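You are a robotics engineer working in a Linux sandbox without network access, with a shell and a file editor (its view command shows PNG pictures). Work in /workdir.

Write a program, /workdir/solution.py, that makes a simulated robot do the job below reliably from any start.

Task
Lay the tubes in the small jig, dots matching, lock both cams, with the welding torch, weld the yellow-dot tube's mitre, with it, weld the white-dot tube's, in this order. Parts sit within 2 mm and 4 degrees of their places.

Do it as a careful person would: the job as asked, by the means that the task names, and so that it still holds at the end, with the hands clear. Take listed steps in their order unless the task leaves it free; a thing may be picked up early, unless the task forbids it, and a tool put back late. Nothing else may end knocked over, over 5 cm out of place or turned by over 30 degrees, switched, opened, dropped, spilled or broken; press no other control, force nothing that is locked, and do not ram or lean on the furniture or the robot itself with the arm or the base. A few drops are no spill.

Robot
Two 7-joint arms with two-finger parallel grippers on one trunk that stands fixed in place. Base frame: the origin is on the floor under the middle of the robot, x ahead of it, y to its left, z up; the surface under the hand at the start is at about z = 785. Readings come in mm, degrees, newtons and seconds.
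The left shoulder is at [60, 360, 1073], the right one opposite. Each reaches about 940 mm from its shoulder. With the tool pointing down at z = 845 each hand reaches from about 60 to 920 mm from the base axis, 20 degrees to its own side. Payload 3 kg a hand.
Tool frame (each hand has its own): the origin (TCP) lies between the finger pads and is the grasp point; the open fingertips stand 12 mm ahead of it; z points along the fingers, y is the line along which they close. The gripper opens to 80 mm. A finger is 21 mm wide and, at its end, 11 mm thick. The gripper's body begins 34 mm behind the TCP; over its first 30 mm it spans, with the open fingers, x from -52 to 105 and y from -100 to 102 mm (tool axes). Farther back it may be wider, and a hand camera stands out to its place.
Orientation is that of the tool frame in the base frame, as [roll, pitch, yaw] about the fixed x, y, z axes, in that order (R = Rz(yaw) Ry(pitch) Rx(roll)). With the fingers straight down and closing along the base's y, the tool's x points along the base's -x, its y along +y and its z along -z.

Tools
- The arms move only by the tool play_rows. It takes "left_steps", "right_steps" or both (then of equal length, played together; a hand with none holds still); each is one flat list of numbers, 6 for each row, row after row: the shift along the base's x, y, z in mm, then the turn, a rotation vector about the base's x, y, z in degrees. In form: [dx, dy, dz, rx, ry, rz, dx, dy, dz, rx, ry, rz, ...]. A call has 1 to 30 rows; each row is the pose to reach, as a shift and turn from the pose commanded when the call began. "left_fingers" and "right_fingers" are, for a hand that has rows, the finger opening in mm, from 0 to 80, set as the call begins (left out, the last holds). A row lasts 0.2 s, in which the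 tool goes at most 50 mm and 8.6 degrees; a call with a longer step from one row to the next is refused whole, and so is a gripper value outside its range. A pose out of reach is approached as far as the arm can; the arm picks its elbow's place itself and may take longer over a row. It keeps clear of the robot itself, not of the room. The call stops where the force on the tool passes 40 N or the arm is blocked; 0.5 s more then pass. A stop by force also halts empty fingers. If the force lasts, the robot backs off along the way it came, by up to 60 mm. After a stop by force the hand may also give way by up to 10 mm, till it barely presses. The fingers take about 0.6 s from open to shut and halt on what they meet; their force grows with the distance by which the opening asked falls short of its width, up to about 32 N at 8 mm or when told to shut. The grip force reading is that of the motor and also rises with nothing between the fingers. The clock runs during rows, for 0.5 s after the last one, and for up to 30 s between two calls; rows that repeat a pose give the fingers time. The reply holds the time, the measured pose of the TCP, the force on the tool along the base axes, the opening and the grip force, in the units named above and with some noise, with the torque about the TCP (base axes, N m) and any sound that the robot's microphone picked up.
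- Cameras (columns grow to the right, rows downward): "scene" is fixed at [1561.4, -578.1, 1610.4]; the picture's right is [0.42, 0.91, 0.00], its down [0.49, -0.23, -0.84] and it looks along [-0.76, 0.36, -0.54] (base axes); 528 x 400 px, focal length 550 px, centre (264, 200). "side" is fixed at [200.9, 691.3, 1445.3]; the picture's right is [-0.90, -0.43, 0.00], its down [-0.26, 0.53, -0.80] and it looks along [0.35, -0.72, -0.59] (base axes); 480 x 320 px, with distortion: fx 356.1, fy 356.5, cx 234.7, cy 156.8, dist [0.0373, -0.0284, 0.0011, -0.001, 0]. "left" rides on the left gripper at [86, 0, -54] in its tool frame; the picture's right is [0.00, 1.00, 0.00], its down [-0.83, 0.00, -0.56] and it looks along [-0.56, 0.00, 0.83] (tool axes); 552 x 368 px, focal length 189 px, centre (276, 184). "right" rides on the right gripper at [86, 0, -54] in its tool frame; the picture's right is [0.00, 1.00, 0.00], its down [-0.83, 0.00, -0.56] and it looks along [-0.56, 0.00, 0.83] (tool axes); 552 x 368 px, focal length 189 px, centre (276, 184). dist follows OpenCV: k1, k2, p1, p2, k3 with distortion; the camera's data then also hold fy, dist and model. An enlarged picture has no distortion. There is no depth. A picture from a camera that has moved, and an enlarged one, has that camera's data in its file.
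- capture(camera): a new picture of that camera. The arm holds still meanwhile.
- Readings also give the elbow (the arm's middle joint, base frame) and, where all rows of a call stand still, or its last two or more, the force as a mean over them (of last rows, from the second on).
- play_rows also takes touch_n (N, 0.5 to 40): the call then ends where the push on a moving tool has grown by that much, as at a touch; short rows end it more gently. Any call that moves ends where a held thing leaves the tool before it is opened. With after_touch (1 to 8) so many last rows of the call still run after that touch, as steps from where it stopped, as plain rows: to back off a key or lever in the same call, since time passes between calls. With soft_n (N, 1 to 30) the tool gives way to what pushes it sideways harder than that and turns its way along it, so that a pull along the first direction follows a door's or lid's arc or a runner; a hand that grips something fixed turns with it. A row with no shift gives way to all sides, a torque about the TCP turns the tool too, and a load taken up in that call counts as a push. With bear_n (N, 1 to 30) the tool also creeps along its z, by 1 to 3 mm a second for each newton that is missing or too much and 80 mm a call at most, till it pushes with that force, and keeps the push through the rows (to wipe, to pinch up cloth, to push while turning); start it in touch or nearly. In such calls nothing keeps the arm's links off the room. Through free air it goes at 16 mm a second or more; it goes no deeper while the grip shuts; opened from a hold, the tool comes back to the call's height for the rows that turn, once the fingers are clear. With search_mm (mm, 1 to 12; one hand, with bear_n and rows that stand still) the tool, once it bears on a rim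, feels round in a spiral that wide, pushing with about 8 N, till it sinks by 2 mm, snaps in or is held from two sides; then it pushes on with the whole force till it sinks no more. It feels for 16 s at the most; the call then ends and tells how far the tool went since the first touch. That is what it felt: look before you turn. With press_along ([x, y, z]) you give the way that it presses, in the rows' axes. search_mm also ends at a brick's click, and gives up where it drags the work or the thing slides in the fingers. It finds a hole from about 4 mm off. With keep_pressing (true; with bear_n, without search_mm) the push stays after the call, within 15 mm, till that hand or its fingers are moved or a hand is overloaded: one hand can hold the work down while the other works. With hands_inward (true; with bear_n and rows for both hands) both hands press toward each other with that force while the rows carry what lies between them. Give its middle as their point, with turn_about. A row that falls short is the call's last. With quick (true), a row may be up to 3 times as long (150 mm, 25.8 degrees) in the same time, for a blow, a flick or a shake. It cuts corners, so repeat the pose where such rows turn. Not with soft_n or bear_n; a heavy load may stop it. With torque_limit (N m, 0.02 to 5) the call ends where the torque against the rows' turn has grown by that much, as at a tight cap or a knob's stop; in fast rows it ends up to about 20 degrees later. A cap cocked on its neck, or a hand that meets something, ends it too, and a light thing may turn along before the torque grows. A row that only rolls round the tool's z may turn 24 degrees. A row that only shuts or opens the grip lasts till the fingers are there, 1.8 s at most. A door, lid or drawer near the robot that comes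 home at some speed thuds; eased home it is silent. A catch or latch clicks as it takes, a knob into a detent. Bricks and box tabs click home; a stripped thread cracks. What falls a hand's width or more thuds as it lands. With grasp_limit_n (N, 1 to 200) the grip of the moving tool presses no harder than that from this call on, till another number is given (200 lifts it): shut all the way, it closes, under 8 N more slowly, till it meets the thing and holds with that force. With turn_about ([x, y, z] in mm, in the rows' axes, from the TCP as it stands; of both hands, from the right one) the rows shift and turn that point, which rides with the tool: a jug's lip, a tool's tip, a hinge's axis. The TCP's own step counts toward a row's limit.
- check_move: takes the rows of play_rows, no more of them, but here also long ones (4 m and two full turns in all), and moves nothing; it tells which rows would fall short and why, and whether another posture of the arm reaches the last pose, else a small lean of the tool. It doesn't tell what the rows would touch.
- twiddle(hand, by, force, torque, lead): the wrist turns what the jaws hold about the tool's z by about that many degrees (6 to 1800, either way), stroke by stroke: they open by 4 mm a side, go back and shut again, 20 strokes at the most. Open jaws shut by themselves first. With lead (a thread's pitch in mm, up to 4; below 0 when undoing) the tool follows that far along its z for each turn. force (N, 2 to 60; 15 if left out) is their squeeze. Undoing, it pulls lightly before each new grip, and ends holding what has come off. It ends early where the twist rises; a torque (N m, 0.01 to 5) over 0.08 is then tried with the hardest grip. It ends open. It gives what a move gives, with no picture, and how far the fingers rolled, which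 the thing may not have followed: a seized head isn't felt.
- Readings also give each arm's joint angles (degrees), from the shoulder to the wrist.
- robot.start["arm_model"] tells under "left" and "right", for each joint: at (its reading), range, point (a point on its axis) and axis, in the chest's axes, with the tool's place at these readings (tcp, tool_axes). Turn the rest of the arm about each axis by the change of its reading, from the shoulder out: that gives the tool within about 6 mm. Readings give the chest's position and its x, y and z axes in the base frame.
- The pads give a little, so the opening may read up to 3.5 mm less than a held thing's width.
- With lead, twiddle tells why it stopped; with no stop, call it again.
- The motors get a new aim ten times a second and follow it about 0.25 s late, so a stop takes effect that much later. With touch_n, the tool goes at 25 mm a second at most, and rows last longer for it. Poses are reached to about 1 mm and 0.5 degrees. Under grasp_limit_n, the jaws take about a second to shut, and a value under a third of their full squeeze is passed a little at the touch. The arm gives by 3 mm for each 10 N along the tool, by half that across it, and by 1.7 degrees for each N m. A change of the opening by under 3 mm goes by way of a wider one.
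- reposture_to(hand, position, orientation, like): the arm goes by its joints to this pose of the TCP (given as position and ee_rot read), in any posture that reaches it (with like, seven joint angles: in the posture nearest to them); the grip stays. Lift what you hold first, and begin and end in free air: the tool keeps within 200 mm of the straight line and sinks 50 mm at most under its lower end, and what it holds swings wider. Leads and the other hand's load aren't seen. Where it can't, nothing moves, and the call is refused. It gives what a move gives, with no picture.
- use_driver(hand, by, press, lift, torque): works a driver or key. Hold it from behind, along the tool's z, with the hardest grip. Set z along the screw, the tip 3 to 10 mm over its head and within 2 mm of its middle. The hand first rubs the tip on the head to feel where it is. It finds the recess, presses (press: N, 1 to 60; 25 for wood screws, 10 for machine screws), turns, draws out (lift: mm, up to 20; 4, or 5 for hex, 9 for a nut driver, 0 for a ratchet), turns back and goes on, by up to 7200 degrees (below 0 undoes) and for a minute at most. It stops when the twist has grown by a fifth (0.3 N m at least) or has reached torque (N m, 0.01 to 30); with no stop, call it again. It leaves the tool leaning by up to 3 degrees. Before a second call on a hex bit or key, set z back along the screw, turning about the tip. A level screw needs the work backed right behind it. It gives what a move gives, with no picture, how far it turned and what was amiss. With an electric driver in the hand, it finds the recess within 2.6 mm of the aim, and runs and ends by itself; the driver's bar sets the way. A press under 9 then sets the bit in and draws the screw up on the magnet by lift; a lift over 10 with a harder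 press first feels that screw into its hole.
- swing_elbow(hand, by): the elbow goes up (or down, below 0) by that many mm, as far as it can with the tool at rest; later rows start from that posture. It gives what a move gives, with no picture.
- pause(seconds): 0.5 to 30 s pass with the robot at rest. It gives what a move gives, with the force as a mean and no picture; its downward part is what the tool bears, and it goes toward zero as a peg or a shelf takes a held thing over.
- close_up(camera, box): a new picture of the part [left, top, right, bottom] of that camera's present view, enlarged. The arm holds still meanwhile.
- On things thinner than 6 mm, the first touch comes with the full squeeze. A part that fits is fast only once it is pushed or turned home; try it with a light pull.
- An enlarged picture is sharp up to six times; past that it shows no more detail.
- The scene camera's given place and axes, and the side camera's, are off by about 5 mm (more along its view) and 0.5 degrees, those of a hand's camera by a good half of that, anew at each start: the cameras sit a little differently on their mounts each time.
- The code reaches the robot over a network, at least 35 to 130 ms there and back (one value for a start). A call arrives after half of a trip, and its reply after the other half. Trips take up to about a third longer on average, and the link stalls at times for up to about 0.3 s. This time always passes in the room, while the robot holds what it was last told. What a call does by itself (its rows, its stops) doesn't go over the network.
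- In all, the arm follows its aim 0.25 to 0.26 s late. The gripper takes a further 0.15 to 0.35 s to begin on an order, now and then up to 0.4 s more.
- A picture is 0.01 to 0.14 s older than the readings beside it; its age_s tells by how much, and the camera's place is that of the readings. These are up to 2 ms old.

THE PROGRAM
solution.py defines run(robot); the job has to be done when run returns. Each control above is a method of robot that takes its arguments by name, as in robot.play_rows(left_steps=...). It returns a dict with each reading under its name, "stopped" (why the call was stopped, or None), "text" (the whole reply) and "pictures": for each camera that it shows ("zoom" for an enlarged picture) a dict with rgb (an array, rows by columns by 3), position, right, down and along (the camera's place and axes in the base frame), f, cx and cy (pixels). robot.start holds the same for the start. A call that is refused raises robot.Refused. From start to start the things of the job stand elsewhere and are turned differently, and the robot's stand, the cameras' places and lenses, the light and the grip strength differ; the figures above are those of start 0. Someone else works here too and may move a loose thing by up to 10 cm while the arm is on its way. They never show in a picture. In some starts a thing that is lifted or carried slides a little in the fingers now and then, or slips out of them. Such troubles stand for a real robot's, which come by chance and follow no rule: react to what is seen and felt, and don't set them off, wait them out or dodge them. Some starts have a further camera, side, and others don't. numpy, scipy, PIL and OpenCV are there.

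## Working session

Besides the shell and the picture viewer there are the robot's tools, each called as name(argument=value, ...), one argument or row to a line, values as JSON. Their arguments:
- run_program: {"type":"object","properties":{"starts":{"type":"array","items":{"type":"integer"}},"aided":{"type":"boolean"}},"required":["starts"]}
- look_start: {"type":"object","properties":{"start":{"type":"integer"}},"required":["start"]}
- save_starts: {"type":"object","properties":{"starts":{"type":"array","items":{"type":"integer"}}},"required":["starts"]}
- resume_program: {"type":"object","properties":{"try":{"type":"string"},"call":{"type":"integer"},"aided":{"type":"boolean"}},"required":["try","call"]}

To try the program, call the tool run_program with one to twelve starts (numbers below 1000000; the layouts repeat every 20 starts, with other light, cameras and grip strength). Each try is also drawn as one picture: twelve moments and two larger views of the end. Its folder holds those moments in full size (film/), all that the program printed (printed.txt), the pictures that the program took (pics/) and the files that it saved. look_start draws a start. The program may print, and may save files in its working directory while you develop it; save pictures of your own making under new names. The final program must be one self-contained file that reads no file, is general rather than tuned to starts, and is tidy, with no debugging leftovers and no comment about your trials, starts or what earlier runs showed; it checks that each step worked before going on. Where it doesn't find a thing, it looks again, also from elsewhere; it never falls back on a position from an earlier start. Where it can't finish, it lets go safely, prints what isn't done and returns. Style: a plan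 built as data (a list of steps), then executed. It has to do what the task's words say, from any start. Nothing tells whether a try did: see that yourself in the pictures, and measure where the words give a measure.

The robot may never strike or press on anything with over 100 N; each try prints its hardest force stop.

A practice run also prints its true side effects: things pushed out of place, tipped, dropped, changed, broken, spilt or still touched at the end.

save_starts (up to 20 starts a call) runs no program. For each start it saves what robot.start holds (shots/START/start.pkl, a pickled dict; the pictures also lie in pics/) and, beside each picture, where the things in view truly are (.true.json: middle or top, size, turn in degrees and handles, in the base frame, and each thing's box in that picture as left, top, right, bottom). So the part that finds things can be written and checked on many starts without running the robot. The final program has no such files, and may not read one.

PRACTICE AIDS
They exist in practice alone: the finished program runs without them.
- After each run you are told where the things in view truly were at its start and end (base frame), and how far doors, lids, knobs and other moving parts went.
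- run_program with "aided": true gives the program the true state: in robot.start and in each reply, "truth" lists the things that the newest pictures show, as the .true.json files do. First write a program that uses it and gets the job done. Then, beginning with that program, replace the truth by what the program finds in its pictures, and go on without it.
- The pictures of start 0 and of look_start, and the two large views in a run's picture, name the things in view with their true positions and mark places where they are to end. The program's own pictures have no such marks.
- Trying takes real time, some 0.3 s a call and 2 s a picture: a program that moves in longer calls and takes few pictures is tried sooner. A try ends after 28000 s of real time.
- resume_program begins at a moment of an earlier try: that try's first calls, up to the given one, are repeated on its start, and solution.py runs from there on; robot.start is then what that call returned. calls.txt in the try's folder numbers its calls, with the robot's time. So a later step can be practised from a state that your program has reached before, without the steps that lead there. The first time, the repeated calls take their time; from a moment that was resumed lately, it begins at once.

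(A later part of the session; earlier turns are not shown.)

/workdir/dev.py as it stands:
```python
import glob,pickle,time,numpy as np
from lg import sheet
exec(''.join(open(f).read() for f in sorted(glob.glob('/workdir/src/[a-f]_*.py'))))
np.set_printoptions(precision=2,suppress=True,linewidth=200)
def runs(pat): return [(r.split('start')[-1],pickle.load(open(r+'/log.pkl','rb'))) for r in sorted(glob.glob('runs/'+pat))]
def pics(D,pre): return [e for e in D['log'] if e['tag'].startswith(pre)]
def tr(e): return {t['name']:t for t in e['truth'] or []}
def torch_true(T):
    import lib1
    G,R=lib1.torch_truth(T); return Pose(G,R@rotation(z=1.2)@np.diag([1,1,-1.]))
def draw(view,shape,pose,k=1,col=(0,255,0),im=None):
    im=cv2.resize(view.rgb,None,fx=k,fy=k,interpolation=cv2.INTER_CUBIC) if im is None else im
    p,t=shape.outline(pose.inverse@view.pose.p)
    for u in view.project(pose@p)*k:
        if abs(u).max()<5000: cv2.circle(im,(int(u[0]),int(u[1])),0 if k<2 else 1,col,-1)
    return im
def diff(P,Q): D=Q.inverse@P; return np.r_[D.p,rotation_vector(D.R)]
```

```bash
cd /workdir && cat src/a_core.py src/g_arms.py
```

```text
from itertools import product

import cv2
import numpy as np
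from scipy.optimize import least_squares
from scipy.spatial.transform import Rotation


# ---------------------------------------------------------------- geometry

def rotation(x=0.0, y=0.0, z=0.0):
    """Matrix of a rotation vector given in degrees."""
    return Rotation.from_rotvec([x, y, z], degrees=True).as_matrix()


def rotation_vector(matrix):
    return Rotation.from_matrix(matrix).as_rotvec(degrees=True)


def norm(vector):
    return float(np.linalg.norm(vector))


def unit(vectors):
    vectors = np.asarray(vectors, float)
    return vectors / np.maximum(np.linalg.norm(vectors, axis=-1, keepdims=True), 1e-9)


def wrap(angle):
    return (angle + 180.0) % 360.0 - 180.0


def bearing(vector):
    return float(np.degrees(np.arctan2(vector[1], vector[0])))


class Pose:
    """A rigid frame; `pose @ other` chains frames or maps points."""

    def __init__(self, p=(0.0, 0.0, 0.0), R=None):
        self.p = np.array(p, float)
        self.R = np.eye(3) if R is None else R

    def __matmul__(self, other):
        if isinstance(other, Pose):
            return Pose(self.p + self.R @ other.p, self.R @ other.R)
        return np.asarray(other, float) @ self.R.T + self.p

    @property
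    def inverse(self):
        return Pose(-self.R.T @ self.p, self.R.T)

    @property
    def yaw(self):
        return bearing(self.R[:, 0])

    def shifted(self, vector):
        return Pose(self.p + vector, self.R)

    def raised(self, dz):
        return self.shifted([0.0, 0.0, dz])

    def at_height(self, z):
        return self.raised(z - self.p[2])

    def gap_to(self, other):
        """Distance in mm and angle in degrees to another pose."""
        return norm(other.p - self.p), norm(rotation_vector(other.R @ self.R.T))


DOWN = np.diag([-1.0, 1.0, -1.0])
CAMERA_PITCH = 34.2
CAMERA_IN_TOOL = Pose([86.0, 0.0, -54.4], rotation(y=-CAMERA_PITCH) @ rotation(z=90))


# ---------------------------------------------------------------- pictures

class View:
    """A picture with its camera, corrected by `mount`: shift, turn and focal error."""

    def __init__(self, picture, mount, stated=None):
        self.picture = picture
        self.rgb = picture['rgb']
        stated = stated or Pose(picture['position'], np.c_[picture['right'], picture['down'], picture['along']])
        self.pose = stated @ Pose(mount[:3], rotation(*mount[3:6]))
        self.f = picture['f'] * (1.0 + mount[6] / 100.0)
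        self.centre = np.array([picture['cx'], picture['cy']])

    def project(self, points):
        local = (np.asarray(points, float) - self.pose.p) @ self.pose.R
        return local[..., :2] / np.maximum(local[..., 2:], 1e-3) * self.f + self.centre

    def rays(self, pixels):
        flat = (np.asarray(pixels, float) - self.centre) / self.f
        return unit(np.concatenate([flat, np.ones_like(flat[..., :1])], -1) @ self.pose.R.T)

    def sample(self, image, points):
        """Values of an image of this view at 3-D points; zero outside the picture."""
        pixels = (self.project(points) - 0.5).astype(np.float32)
        grid = pixels.reshape(-1, pixels.shape[-2], 2)
        values = cv2.remap(image, grid, None, cv2.INTER_LINEAR)
        return values.reshape(pixels.shape[:-1] + image.shape[2:])


# ---------------------------------------------------------------- the arms

class Setback(Exception):
    """A step could not be done."""


MAX_ROWS = 30
CLEAR_Z = TABLE_Z + 120.0
WRIST = np.array([0.0, 0.0, -207.0])


def viewpoint(target, distance, yaw, slant, above):
    """Tool pose whose camera sees `target` `slant` degrees off the vertical and `above` its own axis."""
    R = rotation(z=yaw) @ rotation(y=CAMERA_PITCH - slant - above) @ DOWN
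    sight = rotation(z=yaw) @ rotation(y=-slant) @ [0.0, 0.0, -1.0]
    return Pose(target - distance * sight - R @ CAMERA_IN_TOOL.p, R)


class Rig:
    """The robot and its latest readings."""

    def __init__(self, robot):
        self.robot, self.readings = robot, robot.start
        self.left, self.right = Hand(self, 'left'), Hand(self, 'right')

    def play(self, paths, **options):
        """Run one call along {hand: poses}; False if it was stopped."""
        for hand, poses in paths.items():
            now = hand.pose
            rows = [np.r_[pose.p - now.p, rotation_vector(pose.R @ now.R.T)] for pose in poses]
            options[hand.side + '_steps'] = np.concatenate(rows).tolist()
        self.readings = self.robot.play_rows(**options)
        return not self.readings['stopped']


class Hand:
    """One arm with its gripper and camera."""

    def __init__(self, rig, side):
        self.rig, self.side, self.sign = rig, side, 1 if side == 'left' else -1
        self.shoulder = np.array(rig.readings['chest position']) + [60.0, 360.0 * self.sign, 0.0]
        self.mount = np.zeros(7)

    def reading(self, name):
        return self.rig.readings[f'{self.side}_{name}']

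    @property
    def pose(self):
        turn = Rotation.from_euler('xyz', self.reading('ee_rot'), degrees=True)
        return Pose(self.reading('position'), turn.as_matrix())

    @property
    def gap(self):
        return self.reading('finger_gap')

    def azimuth(self, point):
        return bearing(point - self.shoulder)

    def wrist_roll(self, pose):
        """About what the last joint reads at a pose, within the turn that it can make."""
        return wrap(self.sign * (bearing(pose.R[:, 1]) - 90 - self.azimuth(pose.p)) + 45) - 45

    def wrist_strain(self, pose):
        """How far, in degrees, the last joint is from the middle of its range at a pose."""
        return abs(self.wrist_roll(pose) + 45)

    def spare_reach(self, pose):
        """How far, in mm, the arm is from being stretched at a pose."""
        wrist = pose @ WRIST - self.shoulder
        along = wrist @ pose.R[:, 2]
        return 719.0 - np.hypot(along, norm(wrist - along * pose.R[:, 2]) - 88.0)

    def route(self, goals, speed, turn):
        """Rows through the goals, easing into each, the way round that the wrist allows."""
        start, rows = self.pose, []
        joint = self.reading('joint angles')[6]
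        roll = joint + wrap(self.wrist_roll(start) - joint)
        for goal in goals:
            spin = wrap(bearing(goal.R[:, 1]) - bearing(start.R[:, 1]))
            roll += self.sign * (spin - self.azimuth(goal.p) + self.azimuth(start.p))
            if abs(spin) > 30:
                unwind = 360 * round((self.wrist_roll(goal) - roll) / 360)
                roll, spin = roll + unwind, spin + self.sign * unwind
            tilt = rotation_vector(rotation(z=-spin) @ goal.R @ start.R.T)
            count = int(1.5 * max(norm(goal.p - start.p) / speed, (abs(spin) + norm(tilt)) / turn)) + 1
            for t in np.arange(1, count + 1) / count:
                s = t * t * (3 - 2 * t)
                rows.append(Pose(start.p + s * (goal.p - start.p),
                                 rotation(z=s * spin) @ rotation(*(s * tilt)) @ start.R))
            start = goal
        return rows

    def follow(self, rows, fingers=None, **options):
        """Play any number of rows; False if they were stopped or the arm fell well short."""
        if fingers is not None:
            options[self.side + '_fingers'] = fingers
        calls = -(-len(rows) // MAX_ROWS)
        size = -(-len(rows) // calls)
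        for first in range(0, len(rows), size):
            chunk = rows[first:first + size]
            distance, angle = self.pose.gap_to(chunk[0])
            if distance > 49 or angle > 8.5:
                chunk = (self.route(chunk[:1], 45, 8) + chunk[1:])[:MAX_ROWS]
            if not self.rig.play({self: chunk}, **options) or not self.is_at(chunk[-1], 15, 8):
                return False
        return True

    def is_at(self, pose, distance, angle):
        return all(np.less(self.pose.gap_to(pose), (distance, angle)))

    def move(self, *goals, speed=45.0, turn=8.0, exact=False, **options):
        """Go through the goals in straight lines; False if the hand didn't get there."""
        arrived = self.follow(self.route(goals, speed, turn) + [goals[-1]], **options)
        for _ in range(2 if exact else 0):
            if arrived and not self.is_at(goals[-1], 0.4, 0.2):
                arrived = self.follow([goals[-1]] * 2, **options)
        return arrived

    def feel_toward(self, goal, force, step=3.0):
        """Go slowly toward a pose till something is touched; returns the distance left."""
        start = self.pose
        count = int(norm(goal.p - start.p) / step) + 1
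        self.follow([Pose(start.p + (goal.p - start.p) * (k + 1) / count, goal.R) for k in range(count)],
                    touch_n=force)
        return norm(goal.p - self.pose.p)

    def set_fingers(self, opening):
        self.follow([self.pose] * 4, fingers=opening)

    def travel(self, goal, **options):
        """Take the empty hand to a pose, passing over what stands on the table."""
        start = self.pose
        stops = [pose.at_height(CLEAR_Z) for pose in (start, goal) if pose.p[2] < CLEAR_Z - 5]
        arrived = self.move(*stops, goal, **options)
        if self.rig.readings['stopped']:
            raise Setback(f'the {self.side} arm met something on its way')
        return arrived

    def reposture(self, goal, wrist):
        """Reach a pose by way of the joints, elbow on top and the last three near `wrist`; False if refused."""
        like = [-self.sign * self.azimuth(goal @ WRIST), 20, 0, 110, *wrist]
        try:
            self.rig.readings = self.rig.robot.reposture_to(
                hand=self.side, position=goal.p.tolist(), like=like,
                orientation=Rotation.from_matrix(goal.R).as_euler('xyz', degrees=True).tolist())
        except self.rig.robot.Refused:
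            return False
        return True

    def straighten(self, goal):
        """Reach a pose high up, fingers down, in the arm's plain posture; False if refused."""
        self.move(self.pose.at_height(max(self.pose.p[2], goal.p[2])))
        return self.reposture(goal, [0, 55, self.wrist_roll(goal)])

    def untwist(self):
        """Bring the arm back to its plain posture if the shoulder or the forearm has wound up."""
        _, _, shoulder, _, forearm, _, _ = self.reading('joint angles')
        if abs(shoulder) > 60 or abs(forearm) > 100:
            self.straighten(self.pose.at_height(max(self.pose.p[2], CLEAR_Z + 100)))

    def raise_elbow(self):
        """Swing the elbow back up if it has sunk to the side."""
        if abs(self.reading('joint angles')[2]) > 55:
            self.rig.readings = self.rig.robot.swing_elbow(hand=self.side, by=150)

    def rest(self):
        self.rig.readings = self.rig.robot.pause(seconds=0.5)

    def mean_torque(self, count=6):
        """The torque on the resting tool, in its own axes."""
        total = np.zeros(3)
        for _ in range(count):
            self.rest()
            total += self.reading('ft_torque')
        return total / count @ self.pose.R

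    def picture(self, around=None, radius=0.0):
        """A view from rest: the whole picture, or enlarged to a ball round a point."""
        self.rest()
        if around is None:
            return View(self.rig.robot.capture(camera=self.side)['pictures'][self.side], self.mount)
        ball = (self.pose @ CAMERA_IN_TOOL).inverse @ (around + radius * np.vstack([np.eye(3), -np.eye(3)]))
        pixels = np.clip(ball[:, :2] / np.maximum(ball[:, 2:], 1) * 189.3 + [276, 184], 0, [552, 368])
        if np.ptp(pixels, axis=0).min() < 20:
            return self.picture()
        box = np.r_[pixels.min(0), pixels.max(0)].astype(int).tolist()
        return View(self.rig.robot.close_up(camera=self.side, box=box)['pictures']['zoom'], self.mount)

    def look(self, target, distance, yaw, slant, radius=None, above=15.0):
        """Go to a viewpoint, drawn in if it is out of reach, and take a picture."""
        goal = viewpoint(target, distance, yaw, slant, above)
        while self.spare_reach(goal) < 20:
            goal = goal.shifted(10 * unit(self.shoulder - goal.p))
        self.travel(goal)
        return self.picture(target, radius) if radius else self.picture()
```

run_program(
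  starts=[163,169,161,170],
)

```text
start 163: the program ran to its end; ended at 626 s after 358 calls; force stops 0; side effects: none; picture: runs/045_start163/film.png
truly, at the start (base frame, mm): mitred bar middle [680.0, 133.0, 797.0], turned -114.0 degrees; yellow-dot tube middle [576.0, 53.0, 797.0], turned -177.0 degrees; white-dot tube middle [631.0, 307.0, 797.0], turned -77.0 degrees; welding torch middle [641.0, -416.0, 801.0], turned -4.0 degrees; yellow cam lever middle [610.0, -40.0, 811.0], turned to 90.0 degrees (shut 0.0, open 90.0); white cam lever middle [720.0, -40.0, 811.0], turned to 90.0 degrees (shut 0.0, open 90.0); torch trigger middle [652.0, -396.0, 802.0], turned to -0.0 degrees (shut 0.0, open 8.0); angle bracket middle [837.0, -150.0, 804.0], turned -90.0 degrees; fillet base plate middle [820.0, -150.0, 787.0], turned -90.0 degrees
truly, at the end (base frame, mm): mitred bar middle [665.0, -188.0, 807.0], turned -90.0 degrees; yellow-dot tube middle [598.0, -130.0, 807.0], turned -90.0 degrees; white-dot tube middle [732.0, -130.0, 807.0], turned -90.0 degrees; welding torch middle [642.0, -413.0, 802.0], turned -2.0 degrees; gas nozzle middle [523.0, -532.0, 801.0], turned -2.0 degrees; torch trigger middle [653.0, -394.0, 802.0], turned to -0.0 degrees (shut 0.0, open 8.0); butt joint plate middle [814.0, 290.0, 787.0], turned -90.0 degrees; box section offcut middle [880.0, 492.0, 812.0], turned 0.0 degrees; butt joint plate middle [866.0, 290.0, 787.0], turned -90.0 degrees
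truly, parts that move: yellow cam lever turns from 0 (shut) to 90 (open) degrees: 90 at the start, -0 to 90 on the way, -0 at the end; white cam lever turns from 0 (shut) to 90 (open) degrees: 90 at the start, 1.1 to 90 on the way, 1.1 at the end; torch trigger turns from 0 (shut) to 8 (open) degrees: -0 at the start, -0 to 2 on the way, -0 at the end; near clamp arm turns from 0 (shut) to 85 (open) degrees: 1.3 at the start, 1.3 to 1.3 on the way, 1.3 at the end; near clamp handle turns from 0 (shut) to 60 (open) degrees: -0 at the start, -0 to -0 on the way, -0 at the end; first ram pusher slides from 0 (shut) to 25 (open) mm: 21.7 at the start, 21.7 to 21.7 on the way, 21.7 at the end
The job is done.

start 169: the program ran to its end; ended at 636 s after 438 calls; force stops 0; side effects: none; picture: runs/045_start169/film.png
truly, at the start (base frame, mm): mitred bar middle [649.0, 206.0, 797.0], turned -90.0 degrees; yellow-dot tube middle [624.0, 283.0, 797.0], turned -11.0 degrees; white-dot tube middle [627.0, 400.0, 797.0], turned 8.0 degrees; welding torch middle [643.0, -355.0, 801.0], turned -5.0 degrees; yellow cam lever middle [610.0, 60.0, 811.0], turned to 90.0 degrees (shut 0.0, open 90.0); white cam lever middle [720.0, 60.0, 811.0], turned to 90.0 degrees (shut 0.0, open 90.0); torch cable middle [717.0, -277.0, 824.0]; angle bracket middle [837.0, -50.0, 804.0], turned -90.0 degrees; fillet base plate middle [820.0, -50.0, 787.0], turned -90.0 degrees; channel offcut middle [860.0, 79.0, 810.0], turned -90.0 degrees; torch trigger middle [655.0, -336.0, 801.0], turned to -0.0 degrees (shut 0.0, open 8.0)
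truly, at the end (base frame, mm): mitred bar middle [665.0, -88.0, 807.0], turned -90.0 degrees; yellow-dot tube middle [598.0, -30.0, 807.0], turned -90.0 degrees; white-dot tube middle [732.0, -30.0, 807.0], turned -90.0 degrees; welding torch middle [649.0, -356.0, 799.0], turned -2.0 degrees; gas nozzle middle [530.0, -474.0, 795.0], turned -2.0 degrees; torch trigger middle [660.0, -337.0, 800.0], turned to -0.0 degrees (shut 0.0, open 8.0); torch cable middle [678.0, -300.0, 818.0]; butt joint plate middle [814.0, 390.0, 787.0], turned -90.0 degrees; butt joint plate middle [866.0, 390.0, 787.0], turned -90.0 degrees; box section offcut middle [880.0, 592.0, 812.0], turned 0.0 degrees; yellow cam lever middle [598.0, 72.0, 811.0], turned to -0.0 degrees (shut 0.0, open 90.0)
truly, parts that move: yellow cam lever turns from 0 (shut) to 90 (open) degrees: 90 at the start, -0 to 90 on the way, -0 at the end; white cam lever turns from 0 (shut) to 90 (open) degrees: 90 at the start, -0 to 90 on the way, 0 at the end; torch trigger turns from 0 (shut) to 8 (open) degrees: -0 at the start, -0 to 2.4 on the way, -0 at the end; near clamp arm turns from 0 (shut) to 85 (open) degrees: 1.3 at the start, 1.3 to 1.3 on the way, 1.3 at the end; near clamp handle turns from 0 (shut) to 60 (open) degrees: -0 at the start, -0 to -0 on the way, -0 at the end; first ram pusher slides from 0 (shut) to 25 (open) mm: 21.7 at the start, 21.7 to 21.7 on the way, 21.7 at the end
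The job is done.

start 161: the program ran to its end; ended at 629 s after 372 calls; force stops 0; side effects: none; picture: runs/045_start161/film.png
truly, at the start (base frame, mm): mitred bar middle [435.0, 112.0, 797.0], turned -89.0 degrees; yellow-dot tube middle [464.0, 188.0, 797.0], turned -10.0 degrees; white-dot tube middle [350.0, 308.0, 797.0], turned 63.0 degrees; welding torch middle [436.0, -430.0, 800.0], turned -3.0 degrees; angle bracket middle [637.0, -100.0, 804.0], turned -90.0 degrees; torch cable middle [531.0, -333.0, 822.0]; fillet base plate middle [620.0, -100.0, 787.0], turned -90.0 degrees; white cam lever middle [520.0, 10.0, 811.0], turned to 90.0 degrees (shut 0.0, open 90.0); yellow cam lever middle [410.0, 10.0, 811.0], turned to 90.0 degrees (shut 0.0, open 90.0); channel offcut middle [660.0, 106.0, 810.0], turned -92.0 degrees; butt joint plate middle [614.0, 340.0, 787.0], turned -90.0 degrees; channel offcut middle [660.0, 29.0, 810.0], turned -90.0 degrees; near frame rail middle [795.0, -58.0, 869.0], turned -90.0 degrees; butt joint plate middle [666.0, 340.0, 787.0], turned -90.0 degrees; near clamp arm middle [819.0, -331.0, 900.0], turned to 1.3 degrees (shut 0.0, open 85.0); near clamp handle middle [851.0, -331.0, 950.0], turned to -0.0 degrees (shut 0.0, open 60.0)
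truly, at the end (base frame, mm): mitred bar middle [465.0, -137.0, 807.0], turned -90.0 degrees; yellow-dot tube middle [398.0, -80.0, 807.0], turned -90.0 degrees; white-dot tube middle [533.0, -80.0, 807.0], turned -90.0 degrees; welding torch middle [436.0, -432.0, 798.0], turned -4.0 degrees; torch cable middle [527.0, -343.0, 820.0]; torch trigger middle [448.0, -412.0, 800.0], turned to -0.0 degrees (shut 0.0, open 8.0); butt joint plate middle [614.0, 340.0, 787.0], turned -90.0 degrees; box section offcut middle [680.0, 542.0, 812.0], turned 0.0 degrees; butt joint plate middle [666.0, 340.0, 787.0], turned -90.0 degrees; first ram pusher middle [802.0, -516.0, 877.0], slid to 21.7 (shut 0.0, open 25.0); near clamp arm middle [819.0, -331.0, 900.0], turned to 1.3 degrees (shut 0.0, open 85.0); square tube middle [814.0, 511.0, 865.0], turned 0.0 degrees; near clamp handle middle [851.0, -331.0, 950.0], turned to -0.0 degrees (shut 0.0, open 60.0); square tube middle [817.0, 533.0, 865.0], turned 0.0 degrees; square tube middle [820.0, 554.0, 865.0], turned 0.0 degrees; gas nozzle middle [313.0, -546.0, 796.0], turned -4.0 degrees
truly, parts that move: white cam lever turns from 0 (shut) to 90 (open) degrees: 90 at the start, -0 to 90 on the way, -0 at the end; yellow cam lever turns from 0 (shut) to 90 (open) degrees: 90 at the start, 1.1 to 90 on the way, 1.1 at the end; near clamp arm turns from 0 (shut) to 85 (open) degrees: 1.3 at the start, 1.3 to 1.3 on the way, 1.3 at the end; near clamp handle turns from 0 (shut) to 60 (open) degrees: -0 at the start, -0 to -0 on the way, -0 at the end; torch trigger turns from 0 (shut) to 8 (open) degrees: -0 at the start, -0 to 2.1 on the way, -0 at the end; first ram pusher slides from 0 (shut) to 25 (open) mm: 21.7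 at the start, 21.7 to 21.7 on the way, 21.7 at the end
The job is done.

start 170: the program ran to its end; ended at 514 s after 302 calls; force stops 0; side effects: none; picture: runs/045_start170/film.png
truly, at the start (base frame, mm): mitred bar middle [603.0, 272.0, 797.0], turned 104.0 degrees; yellow-dot tube middle [582.0, 437.0, 797.0], turned -164.0 degrees; white-dot tube middle [591.0, 357.0, 797.0], turned -170.0 degrees; welding torch middle [631.0, -313.0, 802.0], turned 3.0 degrees; torch trigger middle [640.0, -292.0, 802.0], turned to -0.0 degrees (shut 0.0, open 8.0); yellow cam lever middle [610.0, 110.0, 811.0], turned to 90.0 degrees (shut 0.0, open 90.0); white cam lever middle [720.0, 110.0, 811.0], turned to 90.0 degrees (shut 0.0, open 90.0); angle bracket middle [837.0, 0.0, 804.0], turned -90.0 degrees; fillet base plate middle [820.0, 0.0, 787.0], turned -90.0 degrees
truly, at the end (base frame, mm): mitred bar middle [665.0, -38.0, 807.0], turned -90.0 degrees; yellow-dot tube middle [598.0, 20.0, 807.0], turned -90.0 degrees; white-dot tube middle [732.0, 20.0, 807.0], turned -90.0 degrees; welding torch middle [633.0, -311.0, 802.0], turned 6.0 degrees; gas nozzle middle [533.0, -446.0, 802.0], turned 6.0 degrees; torch trigger middle [640.0, -290.0, 802.0], turned to -0.0 degrees (shut 0.0, open 8.0); butt joint plate middle [814.0, 440.0, 787.0], turned -90.0 degrees; yellow cam lever middle [598.0, 122.0, 811.0], turned to 0.5 degrees (shut 0.0, open 90.0); butt joint plate middle [866.0, 440.0, 787.0], turned -90.0 degrees; earth magnet middle [540.0, -813.0, 816.0], turned -90.0 degrees; white cam lever middle [733.0, 122.0, 811.0], turned to -0.0 degrees (shut 0.0, open 90.0); spool door catch middle [696.0, -858.0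, 1070.0], turned to -0.0 degrees (shut 0.0, open 90.0); wire speed dial middle [766.0, -824.0, 1004.0], turned to 120.0 degrees (shut 0.0, open 240.0)
truly, parts that move: torch trigger turns from 0 (shut) to 8 (open) degrees: -0 at the start, -0 to 1.4 on the way, -0 at the end; yellow cam lever turns from 0 (shut) to 90 (open) degrees: 90 at the start, 0.5 to 90 on the way, 0.5 at the end; white cam lever turns from 0 (shut) to 90 (open) degrees: 90 at the start, 0 to 90 on the way, -0 at the end; near clamp arm turns from 0 (shut) to 85 (open) degrees: 1.3 at the start, 1.3 to 1.3 on the way, 1.3 at the end; spool door catch turns from 0 (shut) to 90 (open) degrees: -0 at the start, -0 to -0 on the way, -0 at the end; wire speed dial turns from 0 (shut) to 240 (open) degrees: 120 at the start, 120 to 120 on the way, 120 at the end; near clamp handle turns from 0 (shut) to 60 (open) degrees: -0 at the start, -0 to -0 on the way, -0 at the end; first ram pusher slides from 0 (shut) to 25 (open) mm: 21.7 at the start, 21.7 to 21.7 on the way, 21.7 at the end
The job is done.
```

```bash
cd /workdir && cat t34.py t35.py wv.py && python3 t34.py '045*' && python3 t35.py '^45' 0.11 && python3 wv.py '045*'
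```

```text
from dev import *
import sys,os
C=pickle.load(open('beads.pkl','rb')) if os.path.exists('beads.pkl') else {}
for r in sorted(glob.glob('runs/'+sys.argv[1])):
    if not os.path.exists(r+'/log.pkl'): continue
    D=pickle.load(open(r+'/log.pkl','rb'))
    for e in D['log']:
        if 'bare_str' in e['tag'] or 'extra' in e['tag']:
            x='x'+e['tag'].split(':')[-1] if 'extra' in e['tag'] else ''
            C['%s/%s%s%d%s'%(r[6:8],r.split('start')[1],e['tag'][5],e['n'],x)]={k:e[k] for k in('pic','mount','jig','tag')}
    del D
pickle.dump(C,open('beads.pkl','wb')); print(len(C))
from dev import *
import sys,re
C=pickle.load(open('beads.pkl','rb')); k=float(sys.argv[2]); ims=[]
for key,e in C.items():
    if not re.search(sys.argv[1],key): continue
    v=View(e['pic'],e['mount']); J=Pose(*e['jig']); sx=-1 if 'yellow' in e['tag'] else 1
    g=J@Pose([67.5*sx,0,25.5],rotation(z=90 if sx<0 else 180)@rotation(z=45))@plane_grid([0,0,0],7.5,22,k)
    im=v.sample(v.rgb,g).astype(np.float32); lo,hi=np.percentile(im,[1,99.5]); im=np.clip((im-lo)/(hi-lo)*255,0,255).astype(np.uint8); h,w=im.shape[:2]
    for a in np.r_[np.arange(0,36,5),35.36]:
        x=int(w/2+(17.68-a)/k); cv2.line(im,(x,h-8),(x,h),(0,255,0),1)
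    cv2.putText(im,key,(2,14),0,.5,(0,255,0),2); ims.append(im)
sheet(ims,int(1650/ims[0].shape[1]),1)
import glob,re,sys
for r in sorted(glob.glob('runs/'+sys.argv[1])):
    out=[]; n=0
    for l in open(r+'/log.txt'):
        t=re.sub(r' +',' ',l.strip()); m=re.match(r'#(\d+)',t)
        if m: n=int(m.group(1))
        if t.startswith('> weld:'): out.append('\n  '+t[2:]+'#%d'%n)
        if not out: continue
        if t.startswith('< mean_torque'): out.append('Ty'+t.split('[')[1].split()[1])
        for k,a in [('hover','H'),('measure_tip','M'),('line_up','L'),('face_torch','F'),('weld_runs','W')]:
            if t.startswith('< '+k) and 'False' in t: out.append(a+'!%d'%n)
        if t.startswith('< measure_tip True'): out.append('M(tw %s)'%t.split('[')[-1].split()[1])
        for k,a in [('square_torch','SQ'),('put_torch_back','BACK'),('pick_torch','PICK'),('weld_run','RUN')]:
            if t.startswith('> '+k) and not t.startswith('> weld_runs'): out.append(a+'%d'%n)
        if t.startswith('< bare_str'): out.append(t[t.index('('):])
        if 'weld_run' not in t and '!!' in t and 'click' not in t: out.append('['+t[t.index('!!')+3:][:50]+']')
    print(r[5:],*out)
71
045_start161 
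  weld:yellow#171 Ty-0.06 M(tw 15.3) L!217 W!222 Ty-0.06 Ty-0.05 M(tw 15.4) RUN267 RUN279 () 
  weld:white#298 Ty-0.05 M(tw 15.8) RUN335 RUN344 () BACK363
045_start163 
  weld:yellow#191 Ty-0.08 Ty-0.03 M(tw 5.9) RUN245 RUN254 () 
  weld:white#276 Ty-0.08 Ty-0.06 M(tw 2.7) RUN321 RUN327 () BACK349
045_start169 
  weld:yellow#141 Ty0.02 Ty0.01 Ty0.02 M!184 Ty0.01 Ty0.02 Ty0.02 M(tw 12.3) RUN243 L!246 () 
  weld:white#264 Ty0.06 Ty0.06 Ty0.04 M(tw 12.2) RUN320 RUN329 ((0.50 33.30)) Ty0.06 Ty0.06 Ty0.04 M(tw 11.8) RUN407 () BACK429 [stopped in row 19 (right hand): the force on the t]
045_start170 
  weld:yellow#162 Ty-0.04 M(tw -0.1) RUN193 RUN202 () 
  weld:white#221 Ty-0.02 Ty-0.02 M(tw -1.4) RUN266 RUN275 () BACK294
```

View /workdir/v/m.png

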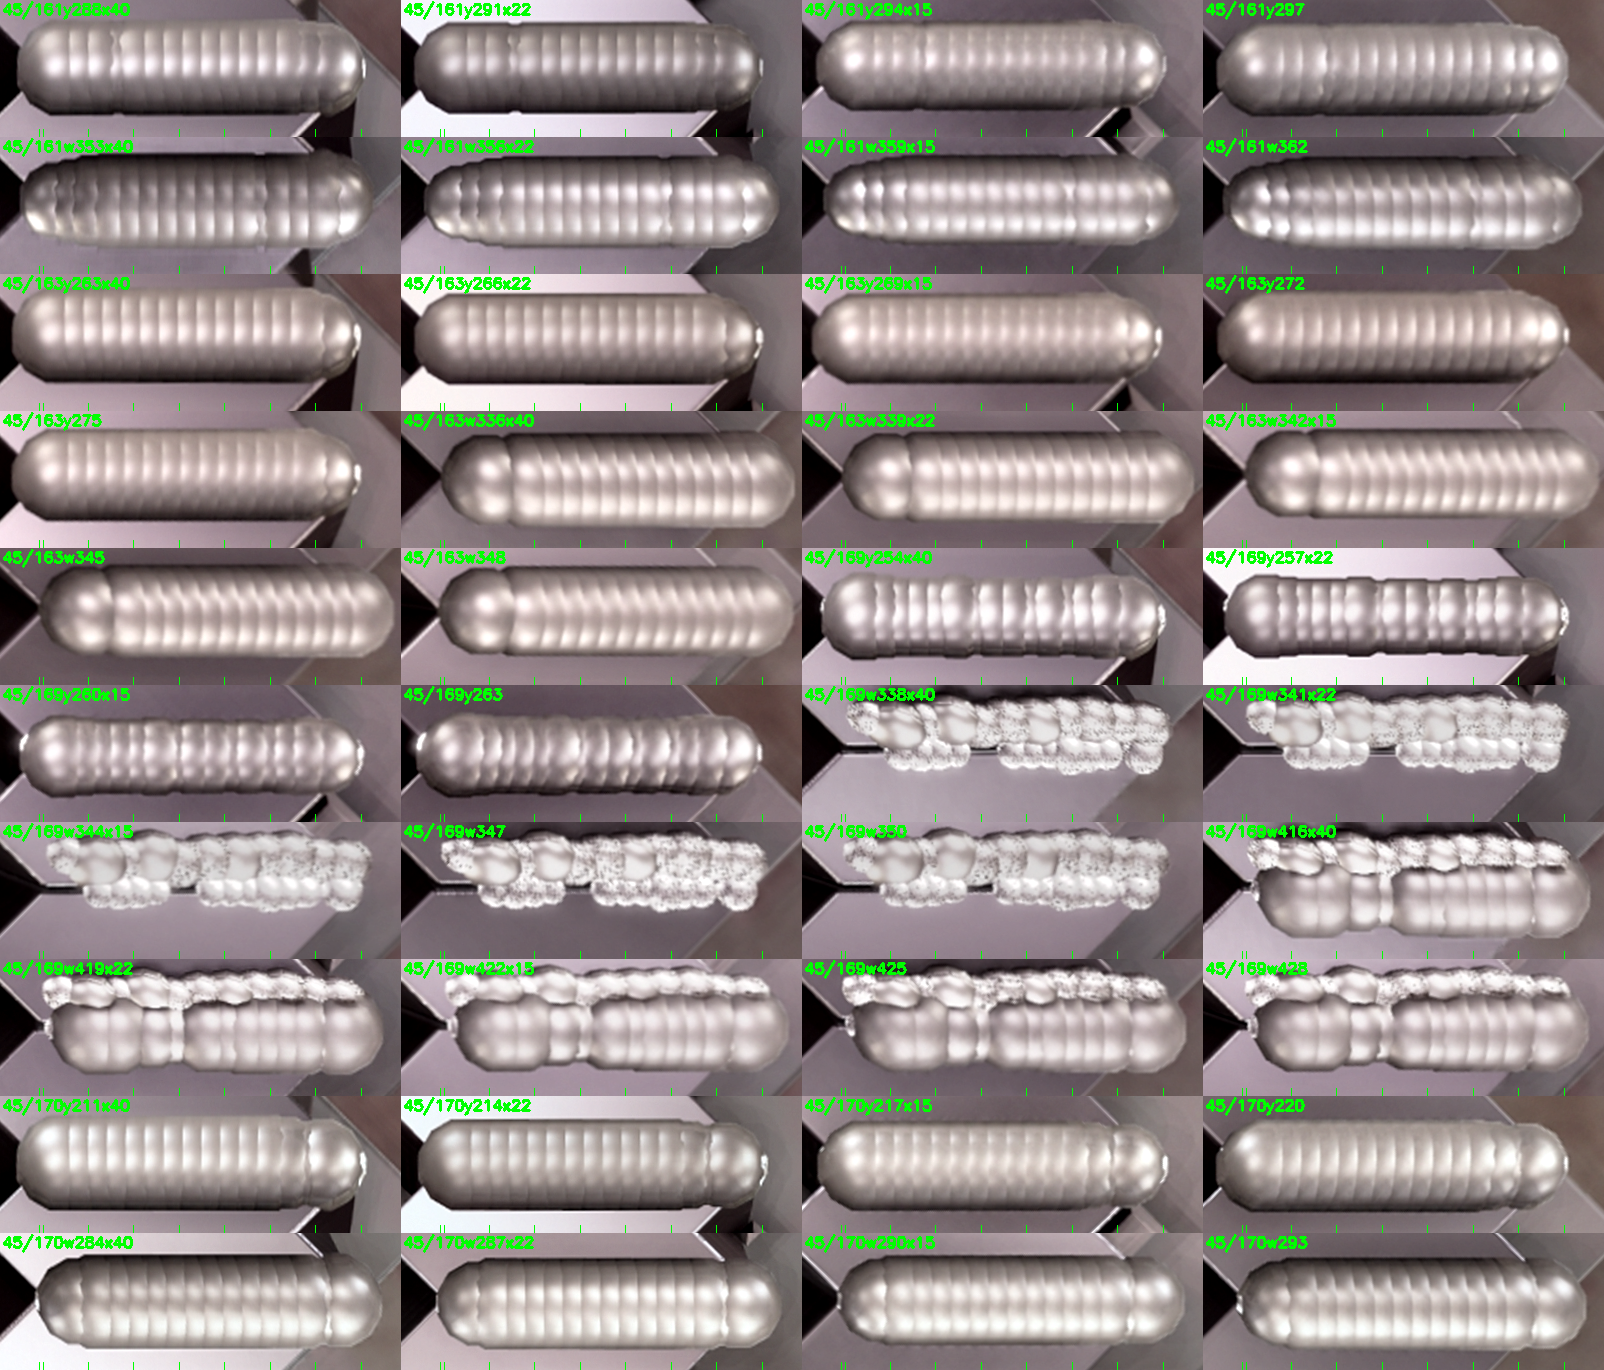

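```bash
cd /workdir && cat lw.py; python3 lw.py 045_start169 264 336 | cut -c1-330
```

```text
import sys,re
run,a,b=sys.argv[1],int(sys.argv[2]),int(sys.argv[3]); on=False
for l in open(f'runs/{run}/log.txt'):
    t=l.strip(); m=re.match(r'#(\d+)',t)
    if m: on=a<=int(m.group(1))<=b
    if on and not t.startswith('> track_torch') and not re.match(r'#\d+ pic',t):
        t=re.sub(r'(\.\d)0\b',r'\1',t); t=re.sub(r' +',' ',t)
        if '-q' not in sys.argv: t=re.sub(r' q \([^)]*\)','',t)
        print(t[:260])
#264 390.2 play (l 7 (597.6 94.3 1051.6) F (0.1 0.4 0.5) T [-0. 0.02 0.03] gap 70.6)
< bare_stretches:yellow ()
< weld:yellow None
> weld:white
> take_torch
< take_torch None
> hover:white
< track_torch True tip in hand [258.2 -89.32 61.17] <[11.7 -0.4 3.7] [ -0.2 13.1 179. ]>
> better_stance:white
< better_stance:white [ 6.18 68.82 6.33]
#267 394.2 play (r 11 (749.3 -176.0 1126.0) F (-1.1 0.4 -7.2) T [ 0.08 0.08 -0.14] gap 34.9)
< track_torch True tip in hand [258.6 -89.53 59.17] <[11.7 -0.4 3.5] [ -0.2 12.7 179. ]>
> mean_torque
< mean_torque [ 0.11 0.06 -0.17]
< track_torch True tip in hand [258.62 -89.49 59.1 ] <[11.7 -0.4 3.5] [ -0.2 12.7 179. ]>
> better_stance:white
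< better_stance:white [ 5.54 63.77 -0.18]
#278 404.5 play (r 4 (771.8 -141.9 1131.0) F (-0.7 0.0 -7.7) T [ 0.08 0.05 -0.2 ] gap 34.9)
< track_torch True tip in hand [258.47 -89.44 59.86] <[11.7 -0.4 3.6] [ -0.2 12.9 179. ]>
> mean_torque
< mean_torque [ 0.1 0.06 -0.18]
< track_torch True tip in hand [258.59 -89.4 59.38] <[11.7 -0.4 3.5] [ -0.2 12.8 179. ]>
> better_stance:white
< better_stance:white [ 6.47 65.74 -3.5 ]
#289 414.3 play (r 3 (763.3 -128.4 1136.0) F (-0.1 0.4 -7.3) T [ 0.1 0.06 -0.19] gap 34.9)
< track_torch True tip in hand [258.6 -89.4 59.34] <[11.7 -0.4 3.5] [ -0.2 12.7 179. ]>
> mean_torque
< mean_torque [ 0.12 0.04 -0.18]
< track_torch True tip in hand [258.62 -89.4 59.25] <[11.7 -0.4 3.5] [ -0.2 12.7 179. ]>
< hover:white True
> measure_tip
#300 426.4 play (l 14 (566.1 -33.9 1075.4) F (-0.2 0.5 0.5) T [0. 0. 0.01] gap 70.6)
#303 430.7 play (l 13 (693.5 60.8 1075.3) F (-0.8 -0.7 0.1) T [ 0.01 -0.02 -0.02] gap 70.6)
< track_torch True tip in hand [258.62 -89.41 59.22] <[11.7 -0.4 3.5] [ -0.2 12.7 179. ]>
< measure_tip True tip in hand [259.29 -87.51 55.01] <[10.9 -0.3 3.3] [ -1.6 12.2 179.4]>
> weld_runs:white
#308 435.7 play (r 6 (776.4 -134.6 1107.6) F (-0.7 0.7 -7.2) T [ 0.1 0.1 -0.15] gap 34.9)
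> face_torch
#309 437.3 play (l 5 (753.8 130.7 1105.3) F (0.3 -0.3 0.7) T [0.04 0. 0.04] gap 70.6)
#310 439.7 repo (l 0 (754.0 130.4 1106.4) F (-0.2 -0.6 -0.8) T [-0. -0.01 0.03] gap 70.6)
#311 442.5 play (l 11 (759.0 -78.2 1078.8) F (0.5 0.3 0.0) T [-0.02 -0.05 -0.01] gap 70.6)
< face_torch True
#312 445.0 play (l 10 (760.5 -127.8 1072.6) F (-0.1 0.5 -0.5) T [-0.02 0. 0.01] gap 70.6)
> line_up:white
< track_torch True tip in hand [259.5 -87.4 54.14] <[10.9 -0.2 3.3] [ -1.6 12.1 179.4]>
#315 449.0 play (l 11 (758.7 -126.4 1064.5) F (2.4 0.8 1.1) T [-0.04 0.04 -0.01] gap 70.6) (r 11 (779.9 -133.6 1096.6) F (-2.5 0.0 -6.9) T [ 0.09 0.09 -0.06] gap 34.9)
< track_torch True tip in hand [259.58 -87.35 53.87] <[10.9 -0.2 3.2] [ -1.6 12. 179.4]>
#318 452.3 play (l 8 (760.1 -126.8 1062.6) F (1.5 0.5 -0.4) T [-0.01 0.02 -0. ] gap 70.5) (r 8 (779.6 -132.9 1097.4) F (-1.2 -0.1 -6.4) T [ 0.09 0.04 -0.12] gap 34.9)
< track_torch True tip in hand [259.61 -87.32 53.74] <[10.9 -0.2 3.2] [ -1.6 12. 179.4]>
< line_up:white True
> weld_run:white
#321 460.2 play (l 30 (739.1 -102.8 1062.2) F (-0.1 0.1 -0.3) T [ 0. -0.01 -0. ] gap 70.5) (r 30 (756.8 -109.3 1097.2) F (-0.1 0.2 -7.2) T [ 0.09 0.05 -0.19] gap 34.9) !! heard: click
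< weld_run:white None
> line_up:white
< track_torch True tip in hand [259.59 -87.31 53.85] <[10.9 -0.2 3.2] [ -1.6 12. 179.4]>
#324 465.5 play (l 17 (755.4 -122.9 1063.4) F (1.4 0.6 -1.5) T [-0.03 0.01 -0.01] gap 70.8) (r 17 (775.0 -130.1 1097.1) F (-2.0 0.2 -6.6) T [ 0.09 0.09 -0.14] gap 34.9)
< track_torch True tip in hand [259.64 -87.28 53.68] <[10.9 -0.2 3.2] [ -1.6 12. 179.5]>
#327 468.9 play (l 8 (755.8 -122.7 1062.8) F (1.0 0.5 -0.6) T [ 0.01 -0.01 -0.06] gap 70.8) (r 8 (776.1 -129.3 1097.1) F (-1.5 0.6 -6.3) T [ 0.17 0.04 -0.13] gap 34.9)
< track_torch True tip in hand [259.64 -87.26 53.68] <[10.9 -0.2 3.2] [ -1.6 12. 179.5]>
< line_up:white True
> weld_run:white
#330 473.2 play (l 13 (743.1 -107.1 1062.3) F (0.5 -0.2 0.3) T [-0. -0.03 -0. ] gap 70.4) (r 13 (759.9 -113.0 1096.7) F (-0.7 0.6 -7.3) T [ 0.1 0.07 -0.19] gap 34.9) !! heard: click
< weld_run:white None
#331 474.1 play (l 2 (746.7 -106.5 1062.5) F (0.0 0.2 0.1) T [ 0.02 -0.02 -0.03] gap 70.4)
> back_away
#332 477.7 play (l 15 (740.2 151.9 1094.8) F (0.3 -0.3 0.0) T [-0.03 -0.04 -0.02] gap 70.4)
#333 478.6 play (l 2 (740.3 151.8 1094.7) F (0.6 0.4 -0.8) T [ 0.02 -0.03 0.01] gap 70.4)
#334 481.2 repo (l 0 (740.4 152.5 1093.7) F (-0.4 0.1 0.5) T [-0.01 -0.03 0. ] gap 70.4)
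< back_away None
#335 485.2 play (r 17 (761.0 -282.8 1146.8) F (-0.3 0.3 -6.7) T [ 0.13 0.11 -0.1 ] gap 34.9)
< weld_runs:white True
#336 489.6 play (l 19 (701.9 -22.3 977.5) F (0.3 -0.7 1.6) T [-0.04 -0.03 0.02] gap 70.4)
```

```bash
cd /workdir && cat src/e_torch.py; cat t41.py
```

```text
# ---------------------------------------------------------------- the torch

class Rods:
    """Round bodies, each a chain of (x, y, radius) in the plane z = 0, with rims that show as edges."""

    def __init__(self, chains, rims=(), spacing=3.0):
        rows = []
        for chain in chains:
            for start, end in zip(np.array(chain[:-1]), np.array(chain[1:])):
                length = norm(end[:2] - start[:2])
                count = max(1, round(length / spacing))
                rows += [np.r_[start + (end - start) * (k + 0.5) / count, (end - start) / length]
                         for k in range(count)]
        x, y, self.radii, dx, dy, self.tapers = np.array(rows).T
        self.centres, self.axes = np.c_[x, y, 0 * x], np.c_[dx, dy, 0 * x]
        rows = []
        for (x, y, radius), facing in rims:
            axis = np.r_[facing, 0.0]
            for angle in range(0, 360, 20):
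                spoke = rotation(*(unit(axis) * angle))[:, 2]
                rows.append(([x, y, 0] + radius * spoke, np.cross(unit(axis), spoke), spoke, axis))
        self.rims = np.moveaxis(np.array(rows), 1, 0)

    def outline(self, eye):
        """Points and directions of the silhouette and the rims as they show from `eye`."""
        sight = eye - self.centres
        side = np.cross(self.axes, sight)
        offside = np.linalg.norm(side, axis=1, keepdims=True)
        toward = np.cross(side, self.axes) / offside
        lean = np.clip((self.radii + self.tapers * (sight * self.axes).sum(1))[:, None] / offside, -1, 1)
        normals = [lean * toward + sign * np.sqrt(1 - lean ** 2) * side / offside for sign in (1, -1)]
        points, tangents, spokes, ends = self.rims
        sight = unit(eye - points)
        shown = np.maximum((sight * spokes).sum(1), (sight * ends).sum(1)) > 0.1
        return (np.vstack([self.centres + n * self.radii[:, None] for n in normals] + [points[shown]]),
                np.vstack([self.axes + n * self.tapers[:, None] for n in normals] + [tangents[shown]]))


# The torch's frame: the origin is the handle's middle, x points to the cable, y to the trigger.
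BEND = 50.0
NOZZLE_AXIS = rotation(z=-BEND) @ [-1.0, 0.0, 0.0]
WIRE_TIP = np.array([-254.6, 84.7, 0.0])
HANDLE_RADIUS = 18.5
SCREW = np.array([-59.7, 0.0, -HANDLE_RADIUS])
SCREW_RADIUS = 2.3


def on_nozzle(behind_tip, radius):
    return (*(WIRE_TIP - behind_tip * NOZZLE_AXIS)[:2], radius)


HANDLE_RODS = [[(-85, 0, 10.5), (-76, 0, 16), (-45, 0, 18), (-25, 0, 16.3), (45, 0, 16.6), (62, 0, 18)],
               [(-62, 26, 4.3), (-16, 26, 4.3)], [(-97, 0, 9.3), (-85, 0, 9.3)]]
HANDLE_RIMS = [((-97, 0, 9.3), (-1, 0)), ((-85, 0, 9.5), (1e-3, 0)), ((-14, 26, 3.5), (1, 0))]
NECK_ROD = ([(-98, 0, 6.8)]
            + [(-166 - 38 * np.sin(a), 38 - 38 * np.cos(a), 6.8) for a in np.radians(np.arange(0, 51, 10))]
            + [on_nozzle(70, 6.8)])
NOZZLE_ROD = [on_nozzle(63, 9.5), on_nozzle(26.8, 9.5), on_nozzle(10.8, 7)]
NOZZLE_RIMS = [(on_nozzle(10.8, 7), NOZZLE_AXIS[:2]), (on_nozzle(64.3, 9.5), 1e-3 * NOZZLE_AXIS[:2])]
HANDLE = Rods(HANDLE_RODS, HANDLE_RIMS)
TORCH = Rods(HANDLE_RODS + [NECK_ROD, NOZZLE_ROD], HANDLE_RIMS + NOZZLE_RIMS)
SWAN_NECK = Rods([NECK_ROD[1:], NOZZLE_ROD], NOZZLE_RIMS)
NOZZLE = Rods([NOZZLE_ROD], NOZZLE_RIMS, spacing=1.5)
TRIGGER_MIDDLE = np.array([-40.0, 25.0, 0.0])


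def search_torch(views, centre, half_x, half_y):
    """Pose and match of the torch lying on the table, found by way of its red trigger."""
    step = 2.0
    grid = plane_grid([centre[0], centre[1], TABLE_Z + HANDLE_RADIUS], half_x, half_y, step)
    red = sum(tint(view.sample(view.rgb, grid), 'red') for view in views)
    red = np.maximum(cv2.GaussianBlur(red, (0, 0), 1) - cv2.GaussianBlur(red, (0, 0), 6) - 8, 0)
    coarse, fine = ([Edges(view, blur) for view in views] for blur in (1.8, 1.0))
    found = []
    for index in peaks(cv2.GaussianBlur(red, (0, 0), 6), 8, 15):
        turns = [Pose(grid[index], rotation(z=yaw) @ rotation(x=side)) @ Pose(-TRIGGER_MIDDLE)
                 for yaw in range(0, 360, 3) for side in (0, 180)]
        for pose in sorted(turns, key=lambda pose: -match(coarse, TORCH, pose))[:2]:
            found.append(fit(coarse, TORCH, pose, (7, 4, 0, 0, 0, 3), rounds=6))
    found = [fit(fine, TORCH, pose, (3, 1.5, 0, 2, 0.3, 1)) for pose, _ in best(found, 3)]
    return max(found, key=lambda item: item[1], default=(None, 0.0))


def sight_nozzle(views, pose, grip):
    """The held torch's pose near `pose`, having turned about the point `grip`; None if its nozzle doesn't show."""
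    coarse, medium, fine = ([Edges(view, blur) for view in views] for blur in (6.0, 3.0, 1.5))
    spread = np.array([2.5, 0, 0, 2, 1.5, 1.2])
    guesses = [pose @ Pose(grip, rotation(y=twist)) @ Pose(-grip) for twist in (0, -4, 4)]
    found = [fit(coarse, SWAN_NECK, guess, spread, grip) for guess in guesses]
    found = [fit(medium, SWAN_NECK, guess, 0.4 * spread, grip) for guess, _ in found]
    pose, _ = fit(fine, NOZZLE, best(found, 1)[0][0], 0.15 * spread, grip)
    return pose if min(match([edges], NOZZLE, pose) for edges in fine) > 0.3 else None


def find_screw(view):
    """Where the bright screw head on the held torch's dark handle is, from its place and size; or None."""
    grey = view.rgb.mean(2).astype(np.float32)
    shade, found = np.log(grey + 10), []
    for radius in (6.5, 8, 10, 12.5, 15.5, 19):
        blobs = cv2.GaussianBlur(shade, (0, 0), 0.5 * radius) - cv2.GaussianBlur(shade, (0, 0), radius)
        for row, column in np.add(peaks(blobs[40:290, 230:322], 3, 15), [40, 230]):
            reach = int(1.7 * radius)
            dy, dx = np.mgrid[-reach:reach + 1, -reach:reach + 1]
            patch, spread = grey[row + dy, column + dx], np.hypot(dx, dy) / radius
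            ring = patch[(spread > 1.35) & (spread < 1.7)]
            dark, bright = np.median(ring), np.median(patch[spread < 0.7])
            cover = np.clip(2 * (patch - dark) / max(bright - dark, 1) - 0.5, 0, 1) * (spread < 1.5)
            if bright < 1.2 * np.percentile(ring, 95) + 5:
                continue
            offsets = np.c_[dx.ravel(), dy.ravel()]
            moments = np.cov(offsets.T, aweights=cover.ravel() + 1e-9, ddof=0)
            across, down = 2 * np.sqrt(np.diag(moments))
            if 0.5 < down / across < 1.3 and cover.sum() > 0.93 * np.pi * across * down:
                pixel = np.average(offsets, 0, cover.ravel()) + [column + 0.5, row + 0.5]
                ray = view.rays(pixel)
                depth = SCREW_RADIUS * view.f / (across - 0.6) / (ray @ view.pose.R[:, 2])
                found.append((np.log(bright / (dark + 5)) - abs(np.log(across / radius)), view.pose.p + depth * ray))
    return max(found, key=lambda item: item[0], default=(0, None))[1]
import glob,re,sys,pickle
from main import *
r=glob.glob('runs/'+sys.argv[1])[0]
L=pickle.load(open(r+'/log.pkl','rb'))['log']
E=[e for e in L if e['tag'].endswith('track_torch')]
a,b=int(sys.argv[2]),int(sys.argv[3]); ims=[]
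for e in E[a:b]:
    im=e['pic']['rgb'][0:368,176:376].copy()
    view=View(e['pic'],e['mount'],Pose([-10.5,0,-1.5]).inverse@CAMERA_IN_TOOL); s=find_screw(view)
    if s is not None:
        u,v=view.project(s); cv2.circle(im,(int(u-176),int(v)),22,(255,0,0),1)
    cv2.putText(im,'%d'%e['n'],(2,14),0,0.5,(255,255,0)); ims.append(im)
while len(ims)%8: ims.append(0*ims[0])
cv2.imwrite('v/m.png',np.vstack([np.hstack(ims[i:i+8]) for i in range(0,len(ims),8)])[...,::-1])
```

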